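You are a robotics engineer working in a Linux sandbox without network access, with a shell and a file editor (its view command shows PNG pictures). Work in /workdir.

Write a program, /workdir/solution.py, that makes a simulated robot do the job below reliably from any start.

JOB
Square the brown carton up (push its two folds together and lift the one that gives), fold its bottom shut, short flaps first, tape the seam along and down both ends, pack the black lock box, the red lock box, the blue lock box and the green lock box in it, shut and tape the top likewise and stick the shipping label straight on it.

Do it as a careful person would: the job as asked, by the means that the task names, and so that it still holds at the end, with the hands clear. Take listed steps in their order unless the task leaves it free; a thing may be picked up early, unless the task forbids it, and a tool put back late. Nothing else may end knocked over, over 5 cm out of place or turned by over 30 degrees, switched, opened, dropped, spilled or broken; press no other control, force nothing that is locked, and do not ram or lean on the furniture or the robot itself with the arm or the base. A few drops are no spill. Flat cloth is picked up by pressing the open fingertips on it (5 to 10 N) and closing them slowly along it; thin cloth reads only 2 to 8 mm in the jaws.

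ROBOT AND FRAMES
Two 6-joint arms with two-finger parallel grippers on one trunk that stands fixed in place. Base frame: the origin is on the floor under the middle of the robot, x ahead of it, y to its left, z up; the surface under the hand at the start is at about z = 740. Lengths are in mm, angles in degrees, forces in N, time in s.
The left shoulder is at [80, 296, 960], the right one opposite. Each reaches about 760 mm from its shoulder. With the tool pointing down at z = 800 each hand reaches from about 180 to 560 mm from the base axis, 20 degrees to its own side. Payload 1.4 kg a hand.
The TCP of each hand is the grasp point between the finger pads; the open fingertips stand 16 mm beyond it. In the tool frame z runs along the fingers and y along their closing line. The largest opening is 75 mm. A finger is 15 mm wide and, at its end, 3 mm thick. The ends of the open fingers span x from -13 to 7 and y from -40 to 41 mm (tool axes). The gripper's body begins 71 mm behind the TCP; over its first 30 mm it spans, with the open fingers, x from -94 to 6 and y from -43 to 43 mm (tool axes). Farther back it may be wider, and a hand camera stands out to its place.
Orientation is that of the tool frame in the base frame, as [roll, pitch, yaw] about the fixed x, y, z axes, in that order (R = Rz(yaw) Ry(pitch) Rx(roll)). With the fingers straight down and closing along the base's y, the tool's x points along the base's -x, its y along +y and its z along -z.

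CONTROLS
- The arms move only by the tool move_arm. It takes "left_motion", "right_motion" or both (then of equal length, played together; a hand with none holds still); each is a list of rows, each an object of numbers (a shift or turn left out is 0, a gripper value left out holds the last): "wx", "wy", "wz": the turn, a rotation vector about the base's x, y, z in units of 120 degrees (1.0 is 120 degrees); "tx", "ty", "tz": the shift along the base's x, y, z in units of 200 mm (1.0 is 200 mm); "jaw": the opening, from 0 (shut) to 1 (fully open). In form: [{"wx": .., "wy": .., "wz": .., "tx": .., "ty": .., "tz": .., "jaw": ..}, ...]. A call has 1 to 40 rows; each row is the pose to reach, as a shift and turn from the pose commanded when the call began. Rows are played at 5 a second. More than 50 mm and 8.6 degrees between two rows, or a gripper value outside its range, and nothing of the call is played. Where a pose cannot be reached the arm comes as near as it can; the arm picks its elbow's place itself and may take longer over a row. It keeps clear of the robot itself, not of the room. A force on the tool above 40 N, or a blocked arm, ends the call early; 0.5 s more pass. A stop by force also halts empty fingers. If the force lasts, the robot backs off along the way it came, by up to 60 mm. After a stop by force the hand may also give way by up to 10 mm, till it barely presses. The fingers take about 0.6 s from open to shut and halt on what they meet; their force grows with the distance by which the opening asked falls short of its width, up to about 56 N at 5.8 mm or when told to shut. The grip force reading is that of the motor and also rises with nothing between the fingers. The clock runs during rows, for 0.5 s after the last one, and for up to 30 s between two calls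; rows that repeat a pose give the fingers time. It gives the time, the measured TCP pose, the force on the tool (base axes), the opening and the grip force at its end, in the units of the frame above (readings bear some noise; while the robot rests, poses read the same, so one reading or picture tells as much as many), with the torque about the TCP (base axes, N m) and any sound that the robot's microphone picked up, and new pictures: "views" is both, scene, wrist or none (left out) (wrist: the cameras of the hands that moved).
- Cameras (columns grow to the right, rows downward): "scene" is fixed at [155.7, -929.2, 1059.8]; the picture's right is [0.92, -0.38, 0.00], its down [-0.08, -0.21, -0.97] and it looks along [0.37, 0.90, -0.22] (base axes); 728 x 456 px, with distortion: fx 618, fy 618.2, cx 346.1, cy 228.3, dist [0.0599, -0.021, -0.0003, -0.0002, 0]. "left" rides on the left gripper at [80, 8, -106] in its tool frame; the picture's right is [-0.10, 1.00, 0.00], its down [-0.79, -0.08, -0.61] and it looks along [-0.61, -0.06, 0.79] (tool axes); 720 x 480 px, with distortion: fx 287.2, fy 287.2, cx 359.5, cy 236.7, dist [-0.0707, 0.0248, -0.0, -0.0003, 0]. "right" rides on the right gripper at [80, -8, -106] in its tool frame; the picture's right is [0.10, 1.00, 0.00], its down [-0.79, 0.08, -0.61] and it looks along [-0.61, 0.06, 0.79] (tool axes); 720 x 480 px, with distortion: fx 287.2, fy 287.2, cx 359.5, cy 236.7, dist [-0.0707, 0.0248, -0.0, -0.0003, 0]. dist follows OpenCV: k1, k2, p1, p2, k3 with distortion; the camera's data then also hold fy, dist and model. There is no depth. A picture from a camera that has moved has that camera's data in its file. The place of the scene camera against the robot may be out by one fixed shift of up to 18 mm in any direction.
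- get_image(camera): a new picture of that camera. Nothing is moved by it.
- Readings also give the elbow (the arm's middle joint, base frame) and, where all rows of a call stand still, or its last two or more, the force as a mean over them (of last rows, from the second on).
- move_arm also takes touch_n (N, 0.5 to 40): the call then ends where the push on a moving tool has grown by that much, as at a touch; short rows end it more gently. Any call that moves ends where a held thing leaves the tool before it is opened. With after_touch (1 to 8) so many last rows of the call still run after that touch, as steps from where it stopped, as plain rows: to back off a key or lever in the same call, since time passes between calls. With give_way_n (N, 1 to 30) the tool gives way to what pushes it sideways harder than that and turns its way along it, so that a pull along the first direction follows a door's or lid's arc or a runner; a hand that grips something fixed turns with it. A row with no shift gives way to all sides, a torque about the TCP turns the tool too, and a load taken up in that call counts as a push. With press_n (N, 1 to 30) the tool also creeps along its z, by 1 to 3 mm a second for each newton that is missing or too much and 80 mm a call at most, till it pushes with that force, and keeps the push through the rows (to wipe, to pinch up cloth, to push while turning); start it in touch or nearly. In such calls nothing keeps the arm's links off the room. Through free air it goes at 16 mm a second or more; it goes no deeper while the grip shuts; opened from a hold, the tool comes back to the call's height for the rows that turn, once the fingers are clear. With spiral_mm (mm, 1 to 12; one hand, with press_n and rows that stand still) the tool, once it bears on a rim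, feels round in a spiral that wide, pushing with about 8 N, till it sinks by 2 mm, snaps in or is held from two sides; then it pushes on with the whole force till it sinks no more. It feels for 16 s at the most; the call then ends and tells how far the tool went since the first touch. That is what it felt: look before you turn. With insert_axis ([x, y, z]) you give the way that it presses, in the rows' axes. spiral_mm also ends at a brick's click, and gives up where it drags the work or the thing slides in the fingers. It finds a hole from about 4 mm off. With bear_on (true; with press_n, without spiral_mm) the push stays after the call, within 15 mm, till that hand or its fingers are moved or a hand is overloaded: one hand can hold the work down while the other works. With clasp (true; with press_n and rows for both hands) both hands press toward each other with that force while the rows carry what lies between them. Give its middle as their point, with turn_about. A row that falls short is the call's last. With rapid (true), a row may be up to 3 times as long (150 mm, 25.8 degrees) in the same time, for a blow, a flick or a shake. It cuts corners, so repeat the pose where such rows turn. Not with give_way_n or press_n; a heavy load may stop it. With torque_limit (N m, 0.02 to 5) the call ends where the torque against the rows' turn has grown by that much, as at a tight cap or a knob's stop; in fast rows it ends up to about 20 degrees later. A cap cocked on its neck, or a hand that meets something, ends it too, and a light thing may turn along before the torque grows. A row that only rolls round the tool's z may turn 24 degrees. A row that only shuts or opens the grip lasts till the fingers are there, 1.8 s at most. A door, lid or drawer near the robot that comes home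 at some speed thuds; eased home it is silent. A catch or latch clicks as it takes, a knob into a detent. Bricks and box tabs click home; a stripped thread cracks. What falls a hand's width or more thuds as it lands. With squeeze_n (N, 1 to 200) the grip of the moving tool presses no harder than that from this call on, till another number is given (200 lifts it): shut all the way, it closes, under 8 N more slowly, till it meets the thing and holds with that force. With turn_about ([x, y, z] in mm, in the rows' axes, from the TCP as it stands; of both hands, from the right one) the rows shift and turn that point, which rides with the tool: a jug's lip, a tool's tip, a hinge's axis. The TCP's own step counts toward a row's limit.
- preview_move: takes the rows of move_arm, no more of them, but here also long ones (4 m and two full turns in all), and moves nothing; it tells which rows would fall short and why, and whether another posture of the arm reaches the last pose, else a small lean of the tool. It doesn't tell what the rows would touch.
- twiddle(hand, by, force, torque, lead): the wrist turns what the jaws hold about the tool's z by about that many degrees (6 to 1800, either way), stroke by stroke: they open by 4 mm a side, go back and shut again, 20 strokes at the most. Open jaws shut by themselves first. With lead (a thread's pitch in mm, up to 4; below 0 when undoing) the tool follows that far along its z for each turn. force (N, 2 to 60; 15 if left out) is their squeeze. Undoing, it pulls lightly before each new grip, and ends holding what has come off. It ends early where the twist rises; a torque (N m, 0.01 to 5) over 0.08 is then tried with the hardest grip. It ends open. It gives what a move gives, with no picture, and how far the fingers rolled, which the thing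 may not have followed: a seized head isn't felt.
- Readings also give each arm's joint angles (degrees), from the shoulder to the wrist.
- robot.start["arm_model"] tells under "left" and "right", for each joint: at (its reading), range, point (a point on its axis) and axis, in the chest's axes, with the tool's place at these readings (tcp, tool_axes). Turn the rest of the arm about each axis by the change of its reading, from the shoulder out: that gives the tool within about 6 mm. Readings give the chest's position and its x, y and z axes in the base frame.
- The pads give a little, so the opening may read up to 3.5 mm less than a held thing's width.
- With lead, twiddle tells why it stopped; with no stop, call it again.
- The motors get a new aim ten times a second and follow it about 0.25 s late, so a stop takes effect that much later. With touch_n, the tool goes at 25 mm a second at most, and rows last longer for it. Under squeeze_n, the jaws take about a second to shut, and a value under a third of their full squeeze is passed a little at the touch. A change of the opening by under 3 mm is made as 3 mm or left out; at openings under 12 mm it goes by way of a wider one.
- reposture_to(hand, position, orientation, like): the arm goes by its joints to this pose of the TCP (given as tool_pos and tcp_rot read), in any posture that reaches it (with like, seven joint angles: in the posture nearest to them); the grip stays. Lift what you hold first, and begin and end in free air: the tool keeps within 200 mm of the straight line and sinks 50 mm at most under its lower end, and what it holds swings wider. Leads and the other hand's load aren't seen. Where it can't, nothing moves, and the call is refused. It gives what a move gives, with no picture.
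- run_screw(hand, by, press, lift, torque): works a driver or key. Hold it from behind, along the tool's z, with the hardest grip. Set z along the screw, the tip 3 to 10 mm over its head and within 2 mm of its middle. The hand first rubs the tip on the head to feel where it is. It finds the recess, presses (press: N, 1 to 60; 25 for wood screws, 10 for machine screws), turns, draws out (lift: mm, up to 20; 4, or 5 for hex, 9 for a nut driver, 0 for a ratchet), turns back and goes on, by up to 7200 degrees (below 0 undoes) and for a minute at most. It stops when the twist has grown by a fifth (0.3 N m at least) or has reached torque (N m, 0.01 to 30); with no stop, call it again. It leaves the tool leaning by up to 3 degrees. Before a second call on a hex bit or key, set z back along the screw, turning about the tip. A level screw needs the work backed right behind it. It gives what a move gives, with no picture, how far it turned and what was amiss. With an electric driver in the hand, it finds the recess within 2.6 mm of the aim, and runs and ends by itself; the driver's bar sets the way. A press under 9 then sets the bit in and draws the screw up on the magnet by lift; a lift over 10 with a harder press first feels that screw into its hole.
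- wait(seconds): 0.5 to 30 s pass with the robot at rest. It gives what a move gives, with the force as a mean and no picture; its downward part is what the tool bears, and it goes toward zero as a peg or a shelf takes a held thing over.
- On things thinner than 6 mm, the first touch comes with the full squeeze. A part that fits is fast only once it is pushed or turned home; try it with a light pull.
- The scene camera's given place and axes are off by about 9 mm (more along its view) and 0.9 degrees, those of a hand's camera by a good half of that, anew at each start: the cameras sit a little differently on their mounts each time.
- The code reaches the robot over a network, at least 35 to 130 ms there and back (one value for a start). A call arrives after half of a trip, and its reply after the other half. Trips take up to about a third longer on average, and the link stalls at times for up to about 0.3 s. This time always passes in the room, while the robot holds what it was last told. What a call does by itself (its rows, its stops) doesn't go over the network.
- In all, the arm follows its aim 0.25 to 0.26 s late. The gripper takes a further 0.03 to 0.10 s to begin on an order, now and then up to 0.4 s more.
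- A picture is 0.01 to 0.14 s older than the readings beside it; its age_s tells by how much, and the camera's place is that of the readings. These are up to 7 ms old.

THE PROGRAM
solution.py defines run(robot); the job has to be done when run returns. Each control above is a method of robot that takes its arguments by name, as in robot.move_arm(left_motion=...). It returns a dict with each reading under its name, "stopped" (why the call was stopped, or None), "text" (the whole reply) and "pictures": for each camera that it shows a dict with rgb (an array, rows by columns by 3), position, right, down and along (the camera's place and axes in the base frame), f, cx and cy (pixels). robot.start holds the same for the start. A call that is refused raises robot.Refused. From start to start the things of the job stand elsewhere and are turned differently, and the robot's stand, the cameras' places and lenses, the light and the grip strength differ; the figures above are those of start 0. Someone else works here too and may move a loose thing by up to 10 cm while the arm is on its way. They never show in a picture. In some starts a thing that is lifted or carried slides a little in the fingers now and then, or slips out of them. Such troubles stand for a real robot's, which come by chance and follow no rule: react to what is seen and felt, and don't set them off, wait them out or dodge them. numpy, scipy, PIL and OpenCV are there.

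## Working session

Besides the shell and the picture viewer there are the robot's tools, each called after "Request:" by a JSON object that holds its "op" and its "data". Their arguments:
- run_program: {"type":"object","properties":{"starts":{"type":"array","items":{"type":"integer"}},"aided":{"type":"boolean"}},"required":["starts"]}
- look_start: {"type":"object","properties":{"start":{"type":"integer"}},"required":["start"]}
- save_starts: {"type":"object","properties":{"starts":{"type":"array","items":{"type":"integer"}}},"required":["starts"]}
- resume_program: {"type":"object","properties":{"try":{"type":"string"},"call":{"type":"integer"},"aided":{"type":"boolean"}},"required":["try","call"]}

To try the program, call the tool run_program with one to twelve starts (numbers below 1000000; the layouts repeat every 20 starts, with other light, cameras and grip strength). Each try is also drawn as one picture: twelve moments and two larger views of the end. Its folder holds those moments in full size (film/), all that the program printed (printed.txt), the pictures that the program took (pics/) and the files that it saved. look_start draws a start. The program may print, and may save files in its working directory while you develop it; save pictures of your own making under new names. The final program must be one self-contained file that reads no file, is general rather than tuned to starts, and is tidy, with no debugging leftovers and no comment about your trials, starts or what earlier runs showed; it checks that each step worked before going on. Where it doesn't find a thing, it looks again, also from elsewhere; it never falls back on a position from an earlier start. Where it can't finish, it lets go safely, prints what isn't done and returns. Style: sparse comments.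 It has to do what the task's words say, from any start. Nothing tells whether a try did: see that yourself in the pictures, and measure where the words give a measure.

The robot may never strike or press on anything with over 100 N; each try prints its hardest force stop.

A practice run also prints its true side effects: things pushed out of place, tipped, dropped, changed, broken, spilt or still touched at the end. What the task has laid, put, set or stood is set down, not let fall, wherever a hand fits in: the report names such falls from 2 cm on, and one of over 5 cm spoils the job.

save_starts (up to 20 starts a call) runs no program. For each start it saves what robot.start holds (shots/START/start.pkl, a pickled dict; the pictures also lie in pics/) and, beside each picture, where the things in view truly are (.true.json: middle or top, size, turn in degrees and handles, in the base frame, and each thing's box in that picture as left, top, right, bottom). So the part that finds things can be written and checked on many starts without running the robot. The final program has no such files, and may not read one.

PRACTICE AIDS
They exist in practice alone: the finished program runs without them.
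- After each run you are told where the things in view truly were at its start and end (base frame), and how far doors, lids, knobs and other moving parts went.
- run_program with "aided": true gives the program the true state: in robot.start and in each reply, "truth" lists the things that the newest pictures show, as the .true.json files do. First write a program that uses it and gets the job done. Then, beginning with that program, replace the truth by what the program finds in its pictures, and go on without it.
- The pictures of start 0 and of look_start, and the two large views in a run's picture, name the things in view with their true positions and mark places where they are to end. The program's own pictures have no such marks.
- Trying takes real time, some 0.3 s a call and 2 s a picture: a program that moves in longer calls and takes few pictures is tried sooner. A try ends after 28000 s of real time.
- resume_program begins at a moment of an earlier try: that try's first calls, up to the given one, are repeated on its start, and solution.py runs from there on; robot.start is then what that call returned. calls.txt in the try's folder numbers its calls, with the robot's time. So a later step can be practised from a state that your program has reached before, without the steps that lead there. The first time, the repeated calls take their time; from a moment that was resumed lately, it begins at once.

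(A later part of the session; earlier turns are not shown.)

```bash
cd /workdir/dev; cat job.py; cat pack.py
```

```text
FLAT_PLACE = np.array([465., -90, 0])
TIP_CORNERS = np.array([[x, y, 16.] for x in (-7, 6.5) for y in (-3, 3)])


class Job(Boxes):
    def on_wall(self, angle, x, R):
        """The fingertips under the fold that rises, in the flat carton's frame."""
        angle = np.asarray(angle, float)
        c, s = np.cos(np.radians(angle)), np.sin(np.radians(angle))
        r, out = np.interp(angle, [0, 45, 90, 110], [154.5, 149, 142, 138]), np.interp(angle, [0, 6, 45, 90], [1, 6, 7, 6])
        p = np.stack([0 * c, -109.5 - r * c - out * s, 4 + r * s - out * c], -1)
        return tip_at(p + x * X, turn(X, np.interp(angle, [20, 90], [0, 10])) @ R)

    def plan_square(self, C):
        """A way for the left fingertips in between the layers and a place for the right ones, in the carton's frame."""
        tilt, side, roll, y = combinations([28, 36, 45], np.arange(-50, 31, 10), [90, -90], [10, 40, 70, 95])
        way = np.array([[-136, 0, 40], [-136, 0, 0], [-114, 0, 0], [-112, 0, 3]]) + y[:, None, None] * Y
        pins = tip_at(way, facing(0, tilt, side, roll)[:, None])
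        borne = np.flatnonzero(self.on_table(apply(C, way[:, -1])) > 8)
        bonus = 4 * (roll > 0) - tilt / 10 - np.abs(side + 15) / 8 - np.abs(y - 40) / 30
        left = self.ranked('left', C @ pins[borne], ('carton', 'table'), 0, bonus[borne], count=40)
        tilt, side, yaw, x = combinations([-10, 0, 10, 20, 30, 40], [3, 10], [-30, -15, 0, 15, 30], [-30, -15, 0, 15, 30])
        R = facing(yaw, tilt, side)
        arcs = self.on_wall([0, 10, 30, 60, 90, 115, 135], x[:, None, None], R[:, None])
        arcs[:, 0, 1, 3] -= 6
        right = self.ranked('right', C @ arcs, ('carton', 'table'), 0, -np.abs(yaw) / 6 - np.abs(tilt - 10) / 12 - np.abs(x + 15) / 20, count=40)
        score, i, j = self.pair({'left': C @ pins[borne][:, [3] * 7], 'right': C @ arcs}, {'left': left, 'right': right})
        print('square', placing(C), left[:1], right[:1], score)  # dev
        return (pins[borne[i]], x[j], R[j]) if score > 18 and self.plan_stand(carton_pose(*placing(C) - [6, 0, 0])) else None

    def flat_place(self):
        """A place to which the flat carton can be drawn and where there is room to square it up."""
        C, outline = self.flat, ([-122, -261], [122, 110], ('carton', 'platform'))
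        moves = np.transpose(combinations(np.arange(-100, 221, 20), np.arange(-100, 161, 20), np.arange(-40, 41, 10)))
        goals = pose(apply(C, -75 * Y) + moves * [1, 1, 0], turn(Z, moves[:, 2]) @ C[:3, :3]) @ pose(75 * Y)
        room = self.room_for(goals, *outline)
        cost = norm(moves * [1, 1, 3], axis=1) / 2 + norm((np.array([placing(G) for G in goals]) - FLAT_PLACE) * [1, .7, 2.5], axis=1) - 3 * np.minimum(room, 25)
        usable = (room > 8) & (goals[:, 0, 3] > 430) & (self.on_table(apply(goals, [-122, 40, 0])) > 20)
        least = min(self.room_for(C, *outline) - 2, 8)
        free = (G for G in goals[usable][np.argsort(cost[usable])[:200]] if self.room_for(blend(C, G, np.linspace(0, 1, 8)), *outline).min() > least)
        return next((G for G, attempt in zip(free, range(8)) if self.plan_square(G)), None)

    def slide_flat(self):
        """Moves boxes that are in the way; then fingertips pressed on the flat carton draw it to a better place."""
        zone = block(place(FLAT_PLACE), [-150, -261, 0], [122, 110, 36])
        order, blocks = sorted(COLOURS, key=lambda c: self.box_gap(self.boxes[c], [zone])), self.blocks
        for count in range(5):
            self.blocks = {name: b for name, b in blocks.items() if name not in order[:count]}
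            G, self.blocks = self.flat_place(), blocks
            if G is not None:
                break
        else:
            raise Failed('no room to square the carton up')
        print('clear', order[:count])  # dev
        for colour in order[:count]:
            self.move_box(colour, self.free_places(colour, [block(G, [-190, -270, 0], [130, 150, 36])]))
        self.find_flat()
        C = self.flat
        tilt, way_round, x, y = combinations(np.arange(-20, 31, 10), [0, 30, -30, 60, -60, 90, -90], [-25, 0, 25, 50], [-110, -75, -40])
        holds = tip_at(np.c_[x, y, 0 * x + 8], facing(0, tilt, 0, way_round))
        ways = shifted(blend(C, G, [0, 0, .5, 1, 1]) @ holds[:, None], np.array([50, 0, 0, 0, 50])[:, None] * Z)
        found = [(score, h, i) for h in HANDS for score, i in self.ranked(h, ways, ('carton', 'table'), 70, -np.abs(tilt) / 5 - np.hypot(x, y + 75) / 15, False, count=20)]
        if not found:
            raise Failed('the flat carton is out of reach')
        score, h, i = max(found)
        print('slide', placing(G), h, score, tilt[i], way_round[i], x[i], y[i])  # dev
        self.travel(**{h: ways[i, 0]}, jaw={h: 70})
        self.go(**{h: shifted(ways[i, 1], 3 * Z)}, speed=60)
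        self.go(**{h: ways[i, 1]}, rows=4, push={h: -8 * Z})
        along = unit(ways[i, 3, :3, 3] - ways[i, 1, :3, 3] + 1e-6)
        self.stay(h, push={h: 2 * along - 8 * Z})
        self.go(**{h: ways[i, 2:4]}, speed=40, spin=15, hold=1)
        for pull in (3.5, 5, 6.5, 8):
            self.state(self.arms[h].lag, self.arms[h].exerted())  # dev
            if self.arms[h].lag @ along > 4:
                self.go(**{h: ways[i, 3]}, rows=3, push={h: pull * along - 8 * Z}, hold=1)
        self.stay(h, push={h: 0 * Z})
        self.go(**{h: ways[i, 4]})
        self.put_flat(G)

    def pin_down(self, pin, height):
        """The left fingertips feel for the table, then slide in over the lower layer. False where they have missed it."""
        self.go(left=pin[0], speed=60)
        self.go(left=shifted(pin[1], 5 * Z), speed=50)
        self.go(left=pin[1], rows=4, push={'left': -12 * Z})
        table = self.left.tip[2]
        lift = (np.clip(table - TABLE, -1, 4) + height) * Z
        self.go(left=shifted(pin[1], lift + 4 * Z), rows=3, push={'left': 0 * Z})
        self.go(left=shifted(pin[1], lift), hold=1)
        self.go(left=shifted(pin[2], lift), speed=25)
        self.go(left=pin[3], rows=4, push={'left': -12 * Z})
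        print('pin', height, round(table - TABLE, 1), round(self.left.tip[2] - table, 1), apply(inv(self.flat), self.left.tip))  # dev
        return 1.5 < self.left.tip[2] - table < 7.5

    def raise_walls(self, x, R, toward):
        """Lifts the far fold, over the upright until the walls stay square. False where they do not follow."""
        C, shape, squared = self.flat, carton_shape(True, FLAP), False
        at = lambda *angles: C @ self.on_wall(angles, x, R)
        start = shifted(at(0)[0], -6 * C[:3, 1])
        self.go(right=start, speed=60)
        self.go(right=at(0), speed=10, push={'right': 4 * unit((toward - start[:3, 3]) * [1, 1, 0])})
        self.go(right=at(6, 12, 20, 30), speed=35)
        self.go(right=at(40, 50, 60), speed=60, push={'right': C[:3, 1]})
        self.state()  # dev
        for hold in (55, 90, 120):
            self.go(right=at(*np.linspace(60, 138, 8)[1:]), speed=110, hold=hold, push={'right': -Z})
            self.go(left=self.left.goal, right=at(*np.linspace(138, 60, 8)[1:]), speed=70, hold=2, push={'right': 0 * Z}, views='wrist')
            views = self.seen()
            fits = [shape.fit(views, [*placing(C @ pose(WIDE / 2 * np.sin(np.radians(s)) * Y)), s, 0, 0, 0, 0]) for s in range(-28, 21, 8)]
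            p, share, length = max(fits, key=lambda f: f[1] * f[2])
            print('walls', p, share, length, self.wall_angle())  # dev
            squared = share > .55 and length > 600
            if not squared or p[3] > -2:
                break
        if squared:
            self.shear = p[3]
            self.put_carton(carton_pose(*p[:3]))
        return squared

    def square(self):
        """Holds the lower layer down and lifts the fold that gives."""
        heights = [4.5, 6, 3.5, 7, 5]
        for attempt in range(12):
            if self.carton is not None:
                return self.find_carton()
            plan = self.plan_square(self.flat)
            if plan is None:
                self.slide_flat()
                self.find_flat()
                continue
            pin, x, R = plan
            goals = {'left': self.flat @ shifted(pin[0], 40 * Z), 'right': self.flat @ shifted(self.on_wall(0, x, R), [0, -6, 90])}
            if not self.arrive(goals, self.find_flat, jaw={h: 0 for h in HANDS}):
                continue
            pin = self.flat @ pin
            squared = self.pin_down(pin, heights[0]) and self.raise_walls(x, R, pin[3, :3, 3])
            self.go(left=shifted(pin[3], -70 * pin[3, :3, 2]), right=self.above('right', 40), push={'left': 0 * Z})
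            if not squared:
                heights = np.roll(heights, -1)
                self.find_flat()
        raise Failed('the carton cannot be squared up')

    def on_flap(self, side, angles, along, R, r=62.):
        """Tool poses with the shut fingertips on the outside of a flap."""
        F = self.carton @ flap_pose(side, np.asarray(angles, float))
        return tip_at(apply(F, np.stack(np.broadcast_arrays(6., along, r), -1)), R, [-1.5, 0, 12])

    def plan_stand(self, K, below=FLAP, sag=4.):
        """The carton's way from lying to standing at the work place, the hand for it and that hand's way."""
        goal, t = carton_pose(*placing(self.work), TALL / 2 + below), np.linspace(0, 1, 9)[1:]
        start = bearing(K[:3, 1]) - 90
        y, swing, roll, off = combinations([-50, -25, 0, 25, 50], [-55, -45, -30, -15, 0, 15, 30, 45, 55], [90, -90], [0, -10, -20])
        path = pose(blend(K, goal, t)[:, :3, 3], turn(Z, start + np.interp(t, [.2, 1], [0, wrap(bearing(goal[:3, 0]) - start, 180)])) @ turn(Y, 90 * t - 90))
        path = shifted(path, (TABLE + np.interp(t, [.3, .6], [0, 15]) - apply(path[:, None], outline(below))[..., 2].min(-1))[:, None] * Z)
        end = pose(goal[:3, 3], path[-1:, :3, :3])
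        grips = pose(y[:, None] * Y + 54 * Z, turn(X, swing) @ DOWN @ turn(Z, roll))
        first = K @ pose(flap_pose(0, 0)[:3, 3]) @ pose(54 * Z, turn(-Y, off)) @ pose(-54 * Z) @ grips
        carried = np.r_[path, end, end] @ flap_pose(0, np.r_[np.interp(t, [0, .4], [-12, -sag]), -sag, 0]) @ grips[:, None]
        ways = np.concatenate([(first @ pose(-55 * Z))[:, None], first[:, None], carried, carried[:, -1:] @ pose(-45 * Z)], 1)
        flaps, found = [b for name, b in carton_blocks(K, (0, 0, 0, 0), below).items() if 'flap' in name], []
        for h in HANDS:
            free = np.flatnonzero(np.min([block_gap(*self.arms[h].balls(first, 30), *b) for b in flaps], 0) > 2)
            bonus = (off / 4 - np.abs(y) / 20 - np.abs(swing) / 20)[free]
            found += [(score, h, free[i]) for score, i in self.ranked(h, ways[free], ('carton', *COLOURS), 20, bonus, count=40)]
        score, h, i = max(found, default=(-99, None, 0))
        self.info = round(score, 1), y[i], swing[i], roll[i], off[i]  # dev
        return (path, h, ways[i]) if score > -3 else None

    def stand_up(self):
        """Takes the lying carton by its upper long flap, lets it swing under the hand and stands it at the work place."""
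        plan = self.plan_stand(self.carton, self.below)
        if plan is None:
            return self.shift_carton(self.work @ pose(36 * X))
        path, h, way = plan
        print('stand', h, self.info)  # dev
        self.make_room([block(K, *outline(self.below)[[0, -1]]) for K in path])
        self.park(self.other(h).hand)
        if not self.arrive({h: way[0]}, self.find_carton, jaw={h: 36}):
            return
        self.go(**{h: way[1]}, speed=60)
        self.stay(h, jaw={h: 0}, hold=4, squeeze_n=25)
        if 1 < self.arms[h].width < 6:
            self.put_carton(carton_pose(*placing(self.work), TALL / 2 + self.below), below=self.below)
            self.go(**{h: way[2:-3]}, speed=100, spin=30, hold=3)
            self.go(**{h: way[-3]}, speed=30)
            self.go(**{h: way[-2]}, spin=20, hold=2)
            self.state(self.arms[h].width)  # dev
            if self.arms[h].width < 1:
                raise Failed('the carton has left the fingers')
        self.stay(h, jaw={h: 36}, hold=3)
        self.go(**{h: self.arms[h].goal @ pose(-45 * Z)}, speed=80)
        self.find_carton()

    def clasp(self, path, legs, goal, below, force=11.):
        """Takes the carton's end walls between two fingertips at the first of these frames and carries it through the others, leg by leg."""
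        azimuth, tilt, roll = combinations(np.arange(-60, 61, 15), np.arange(30, 59, 7), np.arange(0, 360, 15))
        ways, ranks, points = {}, {}, {}
        for h, s in SIDE.items():
            R = facing(azimuth - 90 * s, tilt, 0, roll)
            depth = s * R[:, 1] @ TIP_CORNERS.T
            points[h], depth = TIP_CORNERS[depth.argmin(1)], np.sort(depth, 1)
            holds = tip_at(s * LONG / 2 * Y, R, points[h])
            aside = shifted(holds, 25 * s * Y)
            ways[h] = np.concatenate([path @ holds[:, None], path[[0, -1]] @ aside[:, None]], 1)
            body = hand_balls(h, 0)
            off = s * apply(holds[:, None], body[:, :3])[..., 1] - body[:, 3] - LONG / 2
            free = np.flatnonzero((off > .1 * (16 - body[:, 2]) - 4).all(1))
            bonus = 6 * np.minimum(depth[:, 1] - depth[:, 0], 1.5) - np.abs(azimuth) / 20
            ranks[h] = [(score, free[i]) for score, i in self.ranked(h, ways[h][free], ('carton', *self.packed), 0, bonus[free], count=40)]
        score, *chosen = self.pair(ways, ranks)
        if chosen[0] is None:
            raise Failed('no hold to carry the carton by')
        print('lay', score, [(azimuth[i], tilt[i], roll[i]) for i in chosen], [r[0] for r in ranks.values()])  # dev
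        at = lambda k: {h: ways[h][i, k] for h, i in zip(HANDS, chosen)}
        inward = lambda k, n: {h: -n * s * path[k, :3, 1] for h, s in SIDE.items()}
        if not self.arrive(at(-2), self.find_carton, jaw={h: 0 for h in HANDS}):
            return
        for h, i in zip(HANDS, chosen):
            self.arms[h].point = points[h][i]
        self.go(**at(0), speed=25)
        for leg, hold in (([0], 1), *legs):
            self.go(**at(leg), speed=28, spin=12, rows=8, push=inward(leg[-1], force), hold=hold)
            self.state(self.count, self.left.lag, self.right.lag)  # dev
            if abs(norm(self.left.tip - self.right.tip) - LONG) > 18:
                raise Failed('the carton has left the fingertips')
        self.go(**at(len(path) - 1), rows=6, push=inward(-1, 0))
        self.go(**at(-1), speed=50)
        self.left.point = self.right.point = TIP
        self.put_carton(goal, OPEN if below != self.below else self.flaps.values(), below)
        self.find_carton()

    def shift_carton(self, F):
        """Slides the carton over the table to a place."""
        height = max(self.carton[2, 3], TABLE + 70)
        start = place(self.carton_place)
        self.make_room([self.zone])
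        self.clasp(shifted(blend(start, F, [0, .5, 1]), (height - TABLE) * Z), [([1, 2], 2)], F @ inv(start) @ self.carton, self.below)

    def lay_down(self, pivot=-40.):
        """Lifts the standing carton off its middle, so that it swings over, and lays it down with its open end near."""
        goal = carton_pose(*placing(self.work @ pose(36 * X)))
        path = blend(self.carton @ pose(pivot * X), goal @ pose(-pivot * X, turn(Y, 90)), [0, .3, .4, 1, 1])
        path[1:-1, 2, 3] = TABLE + np.array([156, 178, 134])
        self.make_room([self.zone])
        self.clasp(path, [([1, 2], 8), ([3, 4], 0)], goal, 2)

    def set_up(self):
        """Brings the carton to stand at the work place, with the end that is to be worked on up."""
        for attempt in range(8):
            if self.lying:
                self.stand_up()
            elif self.taped and self.below == FLAP:
                self.lay_down()
            elif not near(place(self.carton_place), self.work, 45, 12):
                self.shift_carton(self.work)
            else:
                return
        raise Failed('the carton does not stand in its place')


SLOTS = ((False, 1), (False, -1), (True, 1), (True, -1))


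class PackJob(FoldJob):
    def inside(self, x, y, z, tilt, yaw):
        """A box in the carton, by its middle and that middle's height over the floor."""
        x, y, z, tilt, yaw = np.broadcast_arrays(x, y, z + FLOOR - TALL / 2 - self.below, tilt, yaw)
        return self.carton @ pose(np.stack([x, y, z], -1), turn(-Y, tilt) @ turn(Z, yaw)) @ pose(-18 * Z)

    def in_carton(self, B):
        return apply(inv(self.carton), apply(B, 18 * Z))

    def slot_ways(self, slot, grips):
        """For each grip, the best way of lowering a box into a corner of the carton: score, grip, the box's way and the least gap on it."""
        (far, end), arm = slot, self.right
        x, y, tilt, way_round, layer = (a[:, None] for a in combinations(
            [22, 28, 34] if far else [-18, -12, -6], [54] if end > 0 else np.arange(-60, -46, 3), [10, 15, 20] if far else [-4, 0, 4], [90, -90], [0, 37]))
        share, heights = np.array([0, .35, .75, 1, 1]), np.array([195, 145, 100, 62, 21]) + layer * np.array([0, 0, 0, .4, 1])
        B = self.inside(x * share, y * (.6 + .4 * share), heights + np.abs(tilt) / 2, 15 + (tilt - 15) * np.minimum(1.6 * share, 1), way_round)
        walls = [b for name, b in self.blocks.items() if name.startswith(('carton wall', 'carton flap', *self.packed))]
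        loose = self.box_gap(B, walls).min(1)
        usable = (layer[:, 0] > 0) == (loose[layer[:, 0] == 0].max() < -3)
        others = tuple(name for name in self.blocks if not name.startswith(('carton wall', 'carton flap', 'leaflet', *self.packed)))
        found = []
        for grip in grips:
            room = arm.room(B @ grip).min(1)
            i = np.flatnonzero((room > 1) & usable)
            if len(i):
                with arm.supposing(held=NOTHING):
                    gap = self.clearance('right', B[i] @ grip, others, 63, True).min(1)
                score = np.minimum(gap, 7) + np.minimum(loose[i], 7) + np.minimum(room[i], 8) / 2 - np.abs(tilt[i, 0]) / 10 - x[i, 0] * (not far) / 8
                k = score.argmax()
                found.append((score[k], grip, B[i[k]], min(gap[k], loose[i[k]])))
                self.info = np.array([gap[k], loose[i[k]], room[i[k]], x[i[k], 0], y[i[k], 0], tilt[i[k], 0], way_round[i[k], 0], layer[i[k], 0]])  # dev
        if not found:
            raise Failed('no way into the carton')
        return sorted(found, key=lambda f: -f[0])

    def draw_near(self, colour):
        """The shut fingers draw a box to the near wall."""
        x, y, z = self.in_carton(self.boxes[colour])
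        tilt, lean, off, way_round = (a[:, None] for a in combinations([0, 4, 8, 12], np.arange(0, 25, 4), np.arange(-20, 21, 5), [90, -90]))
        tips = np.stack(np.broadcast_arrays([x + 20, x + 42, x + 42, -16, -6, -6], (y + off) * [.6, 1, 1, 1, 1, .6], z + np.array([150, 40, 6, 6, 40, 150])), -1)
        ways = self.carton @ tip_at(tips, turn(-Y, np.maximum(tilt, [8, 0, 0, 0, 0, 0])) @ turn(Z, way_round) @ turn(-Y, lean) @ axes(-Z, x=X))
        gap = self.clearance('right', ways, ('carton inside', colour), 0, True).min(1)
        aside = np.maximum(np.abs(off - way_round / 15) - 8, 0)[:, 0]
        i = np.argmax(np.where(self.right.room(ways).min(1) > 1, np.minimum(gap, 6) - aside / 2, -99))
        print('draw', gap[i], [a[i, 0] for a in (tilt, lean, off, way_round)])  # dev
        if not self.arrive({'right': ways[i, 0]}, self.find_carton, jaw={'right': 0}):
            return
        self.go(right=ways[i, 1:3], speed=90, hold=1)
        if norm(self.right.lag) < 12:
            self.go(right=ways[i, 3], speed=35, push={'right': -self.carton[:3, 0]}, hold=2)
            self.state('drawn', apply(inv(self.carton), self.right.tip), self.right.exerted())  # dev
            self.go(right=ways[i, 4:], speed=110, push={'right': 0 * Z})
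            self.put_box(colour, self.inside(-45, y, 18, 0, 90))
        else:
            self.go(right=ways[i, 1::-1], speed=110)

    def look_inside(self):
        """Finds the carton and the boxes on its floor anew."""
        self.find_carton()
        K, unseen = self.carton, list(self.packed)
        panels = [(K @ flap_pose(side, 0), K @ flap_pose(side, angle), (LONG if side % 180 == 0 else WIDE) / 2) for side, angle in self.flaps.items()]
        for look in ((250, 85, 0), (260, 75, 50), (260, 75, -50)):
            for view in self.watch(apply(K, -10 * Z), ('right',), *look) if unseen else ():
                view.hide(pose(), [np.r_[apply(W, [[0, -a, -TALL], [0, a, -TALL]]), apply(F, [[0, -a, FLAP], [0, a, FLAP]])]
                                   for W, F, a in panels if apply(inv(W), view.T[:3, 3])[0] > 0], 3)
                for colour in list(unseen):
                    others = [self.boxes[c][:2, 3] for c in self.packed if c != colour]
                    right = lambda p: all(norm(p[:2] - q) > 48 for q in others) and (np.abs(self.in_carton(place(p))[:2]) < [55, 85]).all()
                    p = PACKED_TOP.spot([view], placing(self.boxes[colour]), (.75, 100), 60, np.arange(-45, 46, 7.5), right)
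                    print('   inside', self.count, colour, [(round(f[1], 2), round(f[2])) for f in PACKED_TOP.fits])  # dev
                    if p is not None:
                        self.put_box(colour, place(p, TABLE + FLOOR))
                        unseen.remove(colour)
        self.show_packed()  # dev
        print('unseen', unseen)  # dev

    def pack_box(self, colour, slot):
        lean, offset = combinations([16, 20, 24], [-28, -20, -12, -4, 4])
        for attempt in range(8):
            self.set_up()
            options = [(o[0] - abs(apply(o[1], TIP)[0]) / 30, o[1]) for o in self.slot_ways(slot, box_grip(lean, offset, 0, 16))]
            score, grips = map(np.array, zip(*sorted((o for o in options if o[0] > max(o[0] for o in options) - 1.5), key=lambda o: -o[0])))
            both = (pose(R=turn(Z, [0, 180.]))[:, None] @ grips).reshape(-1, 4, 4)
            found = self.ranked('right', over(self.boxes[colour] @ both), (colour, 'table'), 75, np.tile(score, 2), most=10)
            if not found:
                self.move_box(colour, self.free_places(colour, [block(self.carton, *outline(self.below)[[0, -1]])], grips[0]))
                continue
            twin, i = divmod(found[0][1], len(grips))
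            self.put_box(colour, self.boxes[colour] @ pose(R=turn(Z, 180. * twin)))
            self.park('left')
            if self.take_box('right', colour, grips[i]):
                if self.enter(slot, -2 - 3 * attempt):
                    return
                self.set_box('right', self.boxes[colour])
        raise Failed(f'the {colour} box cannot be packed')

    def enter(self, slot, least):
        """Lowers the box in the hand into the carton. False where there is no way in as it sits in the fingers."""
        for attempt in range(5):
            score, grip, way, gap = self.slot_ways(slot, [self.grip])[0]
            print('slot', self.carrying, round(score, 1), self.info, apply(grip, TIP), rotvec(grip[:3, :3] @ axes(-Z, x=X).T))  # dev
            if gap < least:
                return False
            there = self.arrive({'right': way[0] @ grip}, self.find_carton)
            self.check_box('right')
            if there and near(grip, self.grip, 3, 3):
                way = way @ self.grip
                self.go(right=way[1:4], speed=70, spin=25)
                if norm(self.right.lag) < 12:
                    self.leave_box(way)
                    return True
                self.go(right=way[2::-1], speed=70, spin=25)
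                self.inspect_carton()
        return False

    def leave_box(self, way):
        colour = self.carrying
        self.go(right=way[4], speed=40, hold=1)
        self.show_box('right', colour)  # dev
        B = self.right.now @ inv(self.grip)
        self.release('right', 63)
        self.put_box(colour, place([*apply(B, 18 * Z)[:2], bearing(B[:3, 0])], TABLE + FLOOR))
        self.packed.append(colour)
        self.go(right=way[3::-1], speed=110)

    def seek_box(self, colour):
        """Finds a box that has left the fingers, on the table or in the carton."""
        with suppress(Failed):
            self.find_box(colour)
        if self.taped and (np.abs(self.in_carton(self.boxes[colour])[:2]) < [WIDE / 2, LONG / 2]).all():
            self.packed.append(colour)
            self.look_inside()

    def pack(self):
        for colour, (far, end) in zip(COLOURS, SLOTS):
            if colour not in self.packed:
                self.pack_box(colour, (far, end))
                if far:
                    self.look_inside()
            for attempt in range(3):
                if not far and len(self.packed) < 3 and -36 < self.in_carton(self.boxes[colour])[0] < 20:
                    self.draw_near(colour)
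                    self.look_inside()
```

```bash
cd /workdir/dev; cat label.py; cat rig.py; cat dry.py; cat dr.sh s.sh e50.py
```

```text
LABEL_BAR, LABEL_FREE = -28., 99.
LABEL_BALLS = np.array([[x, y, z, 14] for x in (-26, 0, 26) for y, z in ((12, 0), (38, -3), (62, -8), (85, -15), (70, -35))])


def tab(F, y, z, pitch):
    """The label's held end over the frame F, pointing down by pitch."""
    y, z, pitch = np.broadcast_arrays(y, z, np.asarray(pitch, float))
    return F @ pose(np.stack([0 * y, y, z], -1), turn(-X, pitch))


class LabelJob(PackJob):
    labelled = False

    def find_label(self, views=()):
        F = self.label
        spot = lambda views: LABEL_TOP.spot(views, placing(F), (.8, 200), turns=np.arange(-60, 61, 7.5))
        self.put_label(place(self.find('label', apply(F, 75 * Z), spot, views, HANDS, 260.)))
        return near(F, self.label, 6, 3)

    def label_place(self):
        return self.carton @ pose([-32, 0, TALL / 2 + 2], turn(Z, 180))

    def plan_label(self):
        """The left hand's grip on the label's free end, and its way in and up again."""
        pitch, swing, up = (a[:, None] for a in combinations(np.arange(0, 41, 5), np.arange(-50, 51, 10), [1, -1]))
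        grips = tip_at(0 * Z, turn(Z, swing) @ np.array([axes(Y, y=s * Z) for s in up[:, 0]])[:, None])
        pinch = tab(self.label @ pose(75 * Z), LABEL_BAR, 0, pitch) @ pose((57 - LABEL_FREE - LABEL_BAR) * Y) @ grips
        peel = tab(self.label @ pose(75 * Z), [-37, -22, -7, -7], [11, 44, 76, 125], pitch + (30 - pitch) * [.3, 1, 1, 1]) @ grips
        ways = np.concatenate([shifted(pinch @ pose(-50 * Z), -pitch[..., None] / 4 * Z), shifted(pinch, -pitch[..., None] / 4 * Z), pinch, peel], 1)
        stick = tab(self.label_place(), [-10, -32], [120, 8], 30) @ grips
        ease = np.minimum(self.left.room(stick).min(1), 10) * 2 - pitch[:, 0] / 4 - np.abs(swing[:, 0]) / 8 - 20
        found = self.ranked('left', ways, ('label', 'table', *COLOURS), 40, ease, most=6)
        if not found:
            raise Failed('the label is out of reach')
        i = found[0][1]
        self.info = found[0][0], pitch[i, 0], swing[i, 0], up[i, 0]
        return grips[i, 0], ways[i]

    def take_label(self):
        """Pinches the end that stands out from the feeder and peels the label off."""
        arm = self.left
        self.park('right')
        self.find_label()
        self.grip, way = self.plan_label()
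        print('label', self.info)
        self.travel(left=way[0], jaw={'left': 40})
        self.go(left=way[1], speed=50, hold=1)
        self.go(left=way[2], rows=5, jaw={'left': 0}, hold=4)
        self.go(left=way[3:], speed=30, hold=1, views='wrist')
        self.show_label()
        arm.hold(self.grip, LABEL_BALLS)
        self.carrying = 'label'
        del self.blocks['label']

    def check_label(self):
        """Looks from above how the label sits in the fingers. False where it sits otherwise than was thought."""
        F = self.left.now @ inv(self.grip)

        def spot(views):
            with self.left.supposing(held=NOTHING):
                view = self.seen()[0]
            slips = [[x, y, 0, 0, 0, yaw] for x in (0, -8, 8) for y in (0, -10) for yaw in (0, -8, 8, -16, 16)]
            seen, share, length = HELD_LABEL.carried(view, F, [6, 6, 2, 4, 1.5, 10], slips)
            print('   in hand label', placing(inv(F) @ seen), round(share, 2), round(length))
            return place(placing(inv(F) @ seen) * [1, 0, 1], 0) if share > .7 and length > 180 else None

        slip = self.find('label', apply(F, 50 * Y), spot, (), ('right',), 230.)
        self.grip = inv(slip) @ self.grip
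        self.left.hold(self.grip, LABEL_BALLS)
        return near(slip, pose(), 10, 4)

    def plan_dabs(self, G, left):
        """How the right hand stands to press the label down, its fingers spread across it."""
        lean, side, way_round = combinations(np.arange(-10, 51, 10), [-8, -4, 0, 4, 8], [90, -90])
        R = G[:3, :3] @ turn(-X, lean) @ turn(Y, side) @ turn(Z, way_round) @ DOWN
        ways = tip_at(apply(G, [[0, 50, 40], [0, 50, 0], [0, 20, 0], [0, -54, 0], [0, -54, 20]]), R[:, None])
        found = self.ranked('right', ways, 'carton', 60, -np.abs(side) - np.abs(lean - 15) / 10)
        if not found:
            raise Failed('the label cannot be pressed on')
        with self.left.supposing(held=NOTHING):
            score, i = max((score + min(self.arm_gap(left, ways[i, 2], (0, 60)), 15), i) for score, i in found)
        print('dabs', score, lean[i], side[i], way_round[i])
        return R[i]

    def dab(self, G, R, places, stay=False):
        for y in places:
            T = tip_at(apply(G, y * Y), R)
            self.go(right=shifted(T, 8 * Z), speed=70)
            self.go(right=T, rows=4, push={'right': -7 * Z}, hold=1)
            if not (stay and y == places[-1]):
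                self.go(right=shifted(T, 8 * Z), rows=2, push={'right': 0 * Z})

    def stick_label(self):
        """The label's far end lands first and is pressed on; the left hand slips out, and the rest is pressed on."""
        for attempt in range(4):
            self.travel(left=tab(self.label_place(), -10, 90, 30) @ self.grip, hold=1)
            self.show_label()
            if self.check_label() & self.find_carton(self.seen(), ('right',)):
                break
        G = self.label_place()
        way = tab(G, [-10, -10, -21, -27, -30, -32], [80, 61, 45, 30, 18, 10], 30) @ self.grip
        R = self.plan_dabs(G, way[-1])
        self.go(left=way[0], speed=50, hold=1)
        self.go(left=way[1:], speed=25, hold=1)
        self.show_label()
        self.left.drop()
        self.travel(right=tip_at(apply(G, [0, 50, 40]), R), jaw={'right': 44})
        self.dab(G, R, (50, 35, 20), True)
        self.go(left=shifted(way[-1], 4 * Z), jaw={'left': 10}, hold=3)
        self.go(left=shifted(way[-1], 4 * Z - 45 * G[:3, 1]), speed=25)
        self.carrying, self.labelled = None, True
        self.go(left=self.above('left', 50) @ pose(-40 * Z), right=shifted(self.right.goal, 8 * Z), push={'right': 0 * Z})
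        self.dab(G, R, (7, -6, -19, -32, -45))
        self.go(right=self.above('right', 50))

    def smooth_label(self):
        """Looks where the label lies and presses it on all over."""
        self.park('left')
        G = self.label_place()
        spot = lambda views: STUCK_LABEL.spot(views, placing(G), (.7, 150), 40, np.arange(-15, 16, 5))
        L = place(self.find('label', G[:3, 3], spot, (), ('right',), 230.), G[2, 3])
        print('   stuck', placing(inv(G) @ L), [(round(f[1], 2), round(f[2])) for f in STUCK_LABEL.fits])
        self.show_label()
        R = self.plan_dabs(L, self.left.goal)
        self.travel(right=tip_at(apply(L, [0, 50, 40]), R), jaw={'right': 56})
        self.dab(L, R, np.linspace(50, -50, 7))
        self.stay('right', jaw={'right': 14})
        self.dab(L, R, np.linspace(-50, 50, 8))
        self.go(right=self.above('right', 50), views='wrist')
        self.show_label()
        if not near(G, L, 40, 8):
            print('The label is not straight.')

    def put_label_on(self):
        if not self.labelled:
            if self.carrying is None:
                self.take_label()
            self.stick_label()
        self.smooth_label()


import pickle, time, copy, threading, os
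np.set_printoptions(precision=1, suppress=True, linewidth=200, legacy='1.25')
_out = open('out.txt', 'a', buffering=1)
_print = print
LIMIT = [1500]


def _watch():
    while time.process_time() < LIMIT[0]:
        time.sleep(5)
    _print('watchdog', flush=True)
    os._exit(3)


threading.Thread(target=_watch, daemon=True).start()


def print(*a, **k):
    _print(*a, file=_out)


class Dev:
    """Logging and resuming."""
    quiet = False

    def resume(self, src=None, cal=None):
        self.log, self.shots = [], {}
        if src and os.path.exists(f'/workdir/runs/{src}/log2.pkl'):
            self.log = [l for l in pickle.load(open(f'/workdir/runs/{src}/log2.pkl', 'rb')) if l['reply']['time'] <= self.reply['time'] + .01]
            for h in HANDS:
                self.arms[h].__dict__.update(copy.deepcopy(self.log[-1]['arms'][h]))
            self.__dict__.update(copy.deepcopy(self.log[-1].get('memo', {})))
            self.count = self.log[-1]['n']
        elif src:
            old = [l for l in pickle.load(open(f'/workdir/runs/{src}/log.pkl', 'rb')) if l[2]['time'] <= self.reply['time'] + .01]
            self.count = old[-1][0]
            for h in HANDS:
                arm = self.arms[h]
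                arm.aim = old[-1][1][h]
                arm.lead = ik(h, arm.aim)[0] - arm.q
        else:
            self.count = 0
        if cal:
            for h, p in pickle.load(open(f'/workdir/dev/{cal}.pkl', 'rb')).items():
                self.arms[h].par = p
        Body.take(self, self.reply)
        self.blocks.update(FURNITURE)
        self.__dict__.setdefault('known', {}).update({t['name']: t for t in self.reply.get('truth', [])})
        self.t0 = time.time()
        print('resumed', self.count, self.reply['time'])
        return self

    def take(self, reply):
        before = {h: self.arms[h].read for h in HANDS}
        Body.take(self, reply)
        self.count += 1
        for t in reply.get('truth', []):
            was = self.__dict__.setdefault('known', {}).get(t['name'])
            if was and 'pivot' not in t and 'inside' not in t['name'] and norm(np.subtract(t['centre'], was['centre'])) > 9 and not any(s in t['name'] for s in (str(self.carrying), 'label' * (self.left.load is not None) or '?')):
                print('   MOVED', self.count, t['name'], np.subtract(t['centre'], was['centre']), round(wrap(t.get('yaw', 0) - was.get('yaw', 0))), t.get('tilt'))
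        self.__dict__.setdefault('known', {}).update({t['name']: t for t in reply.get('truth', [])})
        extra = [k + ': ' + str(v) for k, v in reply.items() if v and not any(s in k for s in (
            'tool_pos', 'tcp_rot', 'force', 'torque', 'width', 'joint', 'elbow', 'chest', 'text', 'time', 'truth', 'pictures'))]
        s = f"#{self.count} t={reply['time']} ({time.time() - self.t0:.0f})"
        for h, a in self.arms.items():
            if apart(before[h], a.read)[0] > .25 or np.any(a.push):
                p = apply(a.now, a.point)
                s += f" | {h[0]} {p} err {p - apply(a.goal, a.point)} F {a.exerted()} w {a.width}"
        if not self.quiet or extra:
            print(s, *extra)
        memo = {k: v for k, v in self.__dict__.items() if k in getattr(self, 'MEMO', ())}
        self.log.append({'n': self.count, 'arms': {h: copy.deepcopy(a.__dict__) for h, a in self.arms.items()}, 'memo': copy.deepcopy(memo),
                         'reply': {k: v for k, v in reply.items() if k not in ('pictures', 'text')}})
        for h in reply.get('pictures') or {}:
            if h in HANDS:
                self.shots[self.count, h] = {k: v for k, v in self.view(h).__dict__.items() if k not in ('rgb', 'free')} | {'width': self.arms[h].width}
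                cv2.imwrite(f'c{self.count:03d}_{h}.png', reply['pictures'][h]['rgb'][..., 2::-1])
            else:
                cv2.imwrite(f'c{self.count:03d}_{h}.png', reply['pictures'][h]['rgb'][..., 2::-1])

    def save(self):
        pickle.dump(self.log, open('log2.pkl', 'wb'))
        pickle.dump(self.shots, open('shots.pkl', 'wb'))

    def truth(self):
        return {t['name'].replace('brown carton ', ''): t for t in self.reply.get('truth', [])}

    def carton_true(self, end='bottom'):
        T, P, Q = self.truth(), [], []
        s = 1 if end == 'bottom' else -1
        for n, t in T.items():
            w = n.split()
            if n == 'brown carton':
                P.append([-76.5, 0, 0]); Q.append(t['centre'])
            elif 'pivot' in t and w[0] in ('front', 'back', 'left', 'right'):
                c = {'front': [-76.5, 0, 46], 'back': [76.5, 0, 46], 'left': [0, 111.5, 42], 'right': [0, -111.5, 42]}[w[0]]
                P.append([c[0], c[1], c[2] * {'wall': 0, 'bottom': 1, 'top': -1}[w[1]]]); Q.append(t['centre' if w[1] == 'wall' else 'pivot'])
        if len(P) < 3:
            return None
        P, Q = np.array(P, float) * [s, 1, s], np.array(Q, float)
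        R = Rotation.align_vectors(Q - Q.mean(0), P - P.mean(0))[0].as_matrix()
        return pose(Q.mean(0) - R @ P.mean(0), R)

    def state(self, *a):
        T, K = self.truth(), self.carton_true()
        print('    ', *a, K is not None and f"K {K[:3, 3]} yaw {bearing(K[:3, 1]) - 90:.1f}" + (f" z {K[:3, 2].round(2).tolist()}" if abs(K[2, 2]) < .9995 else ''),
              *[''.join(w[0] for w in k.split()[:2]) + '=' + str(round(t['now'])) for k, t in sorted(T.items()) if 'now' in t and (abs(t['now']) > 2.5 and k not in ('back wall', 'left wall'))])


class Rig(Dev, Packer):
    MEMO = ("seam", "bias", "trim", "end", "grip", "flaps", "below", 'carton', 'blocks', 'gun', 'boxes', 'label', 'notes', 'start', 'known', 'top', 'flat', 'shear',
            'leaflet', 'home', 'work', 'gauge', 'rest', 'todo', 'packed', 'zone', 'carrying', 'gun_used', 'stage', 'sounds', 'labelled')

    def survey(self):
        super().survey()
        self.frame()
        self.stay('left', 'right')

    def frame(self):
        """Turn and shift from the true frame into the calibrated one, from the things as first found."""
        P, Q = [], []
        for n, F in [(c + ' lock box', B) for c, B in self.boxes.items()] + [('shipping label', self.label), ('brown carton', self.flat), ('blue tape gun', self.gun)]:
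            if n in self.known:
                P.append([*self.known[n]['centre'][:2], 0]); Q.append([*F[:2, 3], 0])
        P, Q = np.array(P), np.array(Q)
        R = turn(Z, rotvec(Rotation.align_vectors(Q - Q.mean(0), P - P.mean(0))[0].as_matrix())[2] * 0 + np.degrees(np.arctan2(np.cross(P - P.mean(0), Q - Q.mean(0))[:, 2].sum(), ((P - P.mean(0)) * (Q - Q.mean(0))).sum())))
        self.gauge = pose(Q.mean(0) - R @ P.mean(0), R)
        print('gauge', round(bearing(R[:, 0]), 2), (Q - P).mean(0)[:2], 'left over', np.abs(apply(self.gauge, P) - Q).max())

    def against(self, name, F, shape, offset=0, period=360):
        t = {t['name']: t for t in self.reply.get('truth', [])}.get(name)
        fits = [(round(f[1], 2), round(f[2])) for f in getattr(shape, 'fits', [])]
        e = t and placing(F) - placing(self.gauge @ place([*t['centre'][:2], t['yaw'] + offset]))
        print('  found', self.count, name, placing(F), fits, 'err', t and np.r_[e[:2], wrap(e[2], period)], (t or {}).get('tilt') or '')

    def find_flat(self, *a, **k):
        r = super().find_flat(*a, **k); self.against('brown carton', self.flat, FLAT_CARTON, 90); return r

    def find_gun(self, *a, **k):
        r = super().find_gun(*a, **k); 'gauge' in self.__dict__ and self.against('blue tape gun', self.gun, GUN); return r

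    def find_box(self, c, *a, **k):
        r = super().find_box(c, *a, **k); self.against(c + ' lock box', self.boxes[c], BOX_TOP, 0, 180); return r

    def find_carton(self, *a, **k):
        r = super().find_carton(*a, **k)
        K, C = self.carton_true(getattr(self, 'end', 'bottom')), self.carton
        K = K is not None and self.gauge @ K
        print('  found', self.count, 'carton', C[:3, 3], round(bearing(C[:3, 1]) - 90, 1), 'shear', round(self.shear, 1), np.array(list(self.flaps.values())).round(),
              [(round(f[1], 2), round(f[2])) for f in self.shape.fits], 'err', K is not False and np.r_[(C - K)[:3, 3], wrap(bearing(C[:3, 1]) - bearing(K[:3, 1]), 180)])
        self.state()
        return r

    def show_box(self, h, colour):
        t = self.truth().get(colour + ' lock box')
        B = self.arms[h].now @ inv(self.grip)
        print('   box', self.count, colour, self.arms[h].width, t and ('err', apply(B, 18 * Z) - apply(self.gauge, t['centre']), round(wrap(bearing(B[:3, 0]) - t['yaw'] - bearing(self.gauge[:3, 0]), 180), 1), t['tilt']), 'F', self.arms[h].exerted())

    def show_gun(self):
        t = self.truth().get('blue tape gun')
        F = self.right.now @ inv(self.grip)
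        print('   gun', self.count, self.right.width, t and ('err', apply(F, 29 * Z) - apply(self.gauge, t['centre']), round(wrap(bearing(F[:3, 0]) - t['yaw'] - bearing(self.gauge[:3, 0])), 1), t['tilt']), 'F', self.right.exerted())

    def show_label(self):
        t, G = self.truth().get('shipping label'), self.label_place()
        print('   label', self.count, self.left.width, t and (apply(inv(G) @ self.gauge, t['centre']), round(wrap(t['yaw'] + bearing(self.gauge[:3, 0]) - bearing(G[:3, 0]), 180), 1), t['tilt'], np.array(t['foot_top_z']) - G[2, 3]), 'F', self.left.exerted() @ G[:3, :3])

    def show_packed(self):
        K, T = self.carton_true('top'), self.truth()
        at = lambda K, F: np.r_[(inv(K) @ F)[:2, 3], wrap(bearing((inv(K) @ F)[:3, 0]) - 90, 180)]
        K = K is not None and (K if K[:3, 0] @ self.carton[:3, 0] > 0 else K @ pose(R=turn(Z, 180)))
        for c in self.packed:
            t = T.get(c + ' lock box')
            print('   packed', c, at(self.carton, self.boxes[c]), 'true', t and K is not False and (at(K, place([*t['centre'][:2], t['yaw']])), t['centre'][2], t['tilt']))

    def wall_angle(self):
        return 180 - self.truth()['back wall']['now']


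def run(robot):
    g = Rig(robot).resume(*SRC)
    try:
        main(g)
    except Failed as e:
        print('FAILED', e)
    except Exception:
        import traceback
        print(traceback.format_exc())
    finally:
        g.save()
# dry run against a perfect robot and perfect sight: dry.py run call [experiment code]
import os, sys
os.makedirs('/tmp/dry%d' % os.getpid(), exist_ok=True); os.chdir('/tmp/dry%d' % os.getpid())
open('out.txt','w').close()
exec(open('/workdir/solution.py').read())
src, n0 = sys.argv[1], int(sys.argv[2])
class Fake:
    Refused = Exception
    def __init__(s):
        l = [l for l in pickle.load(open(f'/workdir/runs/{src}/log2.pkl','rb')) if l['n']==n0][0]; s.start = dict(l['reply']); s.r = dict(s.start)
    def move_arm(s, **a):
        r = dict(s.r); r.pop('pictures', None); r['truth'] = []
        for h in HANDS:
            if h+'_motion' in a:
                T = fk(h, g.arms[h].q)
                r[h+'_tool_pos'] = list(T[:3,3]); r[h+'_tcp_rot'] = list(Rotation.from_matrix(T[:3,:3]).as_euler('xyz', degrees=True))
                n = len(a[h+'_motion']); j = a[h+'_motion'][-1].get('jaw')
                if j is not None: r[h+'_gripper_width'] = 75*j or {20: 55, 200: 22}.get(a.get('squeeze_n'), 3 * ('squeeze_n' in a))
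        r['time'] = round(r['time']+n*.2+.6,1); r['stopped']=None; r['heard']='rip' if g.carrying=='gun' else None
        s.r = r
        return r
class V:
    T = pose(); hide = lambda *a: 0
Seeing.seen = lambda s, *a: [V()]
def _find(self, name, target, spot, views=(), hands=HANDS, far=330., **options):
    if not views: self.watch(target, hands, far, **options)
    if name == 'carton':
        K = self.carton; return np.array([*K[:2, 3], bearing(K[:3, 1]) - 90, 0, *self.flaps.values()])
    if name == 'label' and self.carrying: return pose()
    if name == 'label' and self.labelled: return placing(self.label_place())
    return placing({'flat carton': self.flat, 'tape gun': self.gun, 'label': self.label}.get(name, self.boxes.get(name.split()[0])))
Seeing.find = _find
Shape.fit = lambda s, v, p: (np.array(p, float), 1, 1000 - abs(p[3]))
Shape.carried = lambda s, v, F, *a: (F, 1, 1000)
Shape.fits = []
Rig.wall_angle = lambda s: 0
Shape.spot = lambda s, v, p, *a: p; View.hide = Rig.show_packed = Rig.show_label = Rig.state = Rig.against = Rig.show_box = Rig.show_gun = Rig.frame = Rig.survey = lambda *a: None
Rig.find_carton = Seeing.find_carton; Shape.stays = lambda *a: True
g = Rig(Fake()).resume(src)
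g.__dict__.setdefault('home', g.gun); g.__dict__.pop('seen', 0)
try: exec(sys.argv[3]) if len(sys.argv) > 3 else main(g)
except Failed as e: print('FAILED', e)
except Exception as e:
    import traceback; print(traceback.format_exc()[-900:])
_print(open('out.txt').read()[-int(os.environ.get('N', 6000)):], 'end', g.reply['time'], round(time.process_time()), flush=True)
os._exit(0)
#!/bin/bash
# dr.sh call code run...: dry runs, two at a time
cd /workdir; n=$1; code=$2; shift; shift
printf '%s\n' "$@" | xargs -P 2 -I{} sh -c "timeout 270 python3 dev/dry.py {} $n \"$code\" > /tmp/dry_{}.txt 2>&1"
for r in "$@"; do echo == $r; sed -E 's/([0-9]\.[0-9])[0-9]{4,}/\1/g; s/ +/ /g; s/\[ /[/g; s/\. / /g' /tmp/dry_$r.txt | grep -v "^resumed\|^walls\|in hand" | cut -c1-${W:-150}; done
#!/bin/bash
# s.sh run starts...: compact logs
cd /workdir; r=$1; shift
for s in "$@"; do echo "== $s"; sed -E 's/^(#[0-9]+) t=.* (heard: .*|stopped: .{0,70}).*$/\1 \2/; s/bb=90 fb=90 lb=90 rb=90//; s/([0-9]\.[0-9][0-9])[0-9]{3,}/\1/g; s/\. / /g; s/\.\]/]/g; s/ +/ /g; s/\[ /[/g; s/ \]/]/g; s/ lock box//; s/brown carton/flat/; s/blue tape gun/gun/' runs/${r}_start$s/out.txt | grep -v "^resumed" | grep -E "${G:-.}" | cut -c1-${W:-170} | tail -n ${T:-200}; tail -n 3 runs/${r}_start$s/printed.txt | cut -c1-200; done


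SRC = (None, None)


def main(g):
    g.quiet = True
    g.work_through()
```

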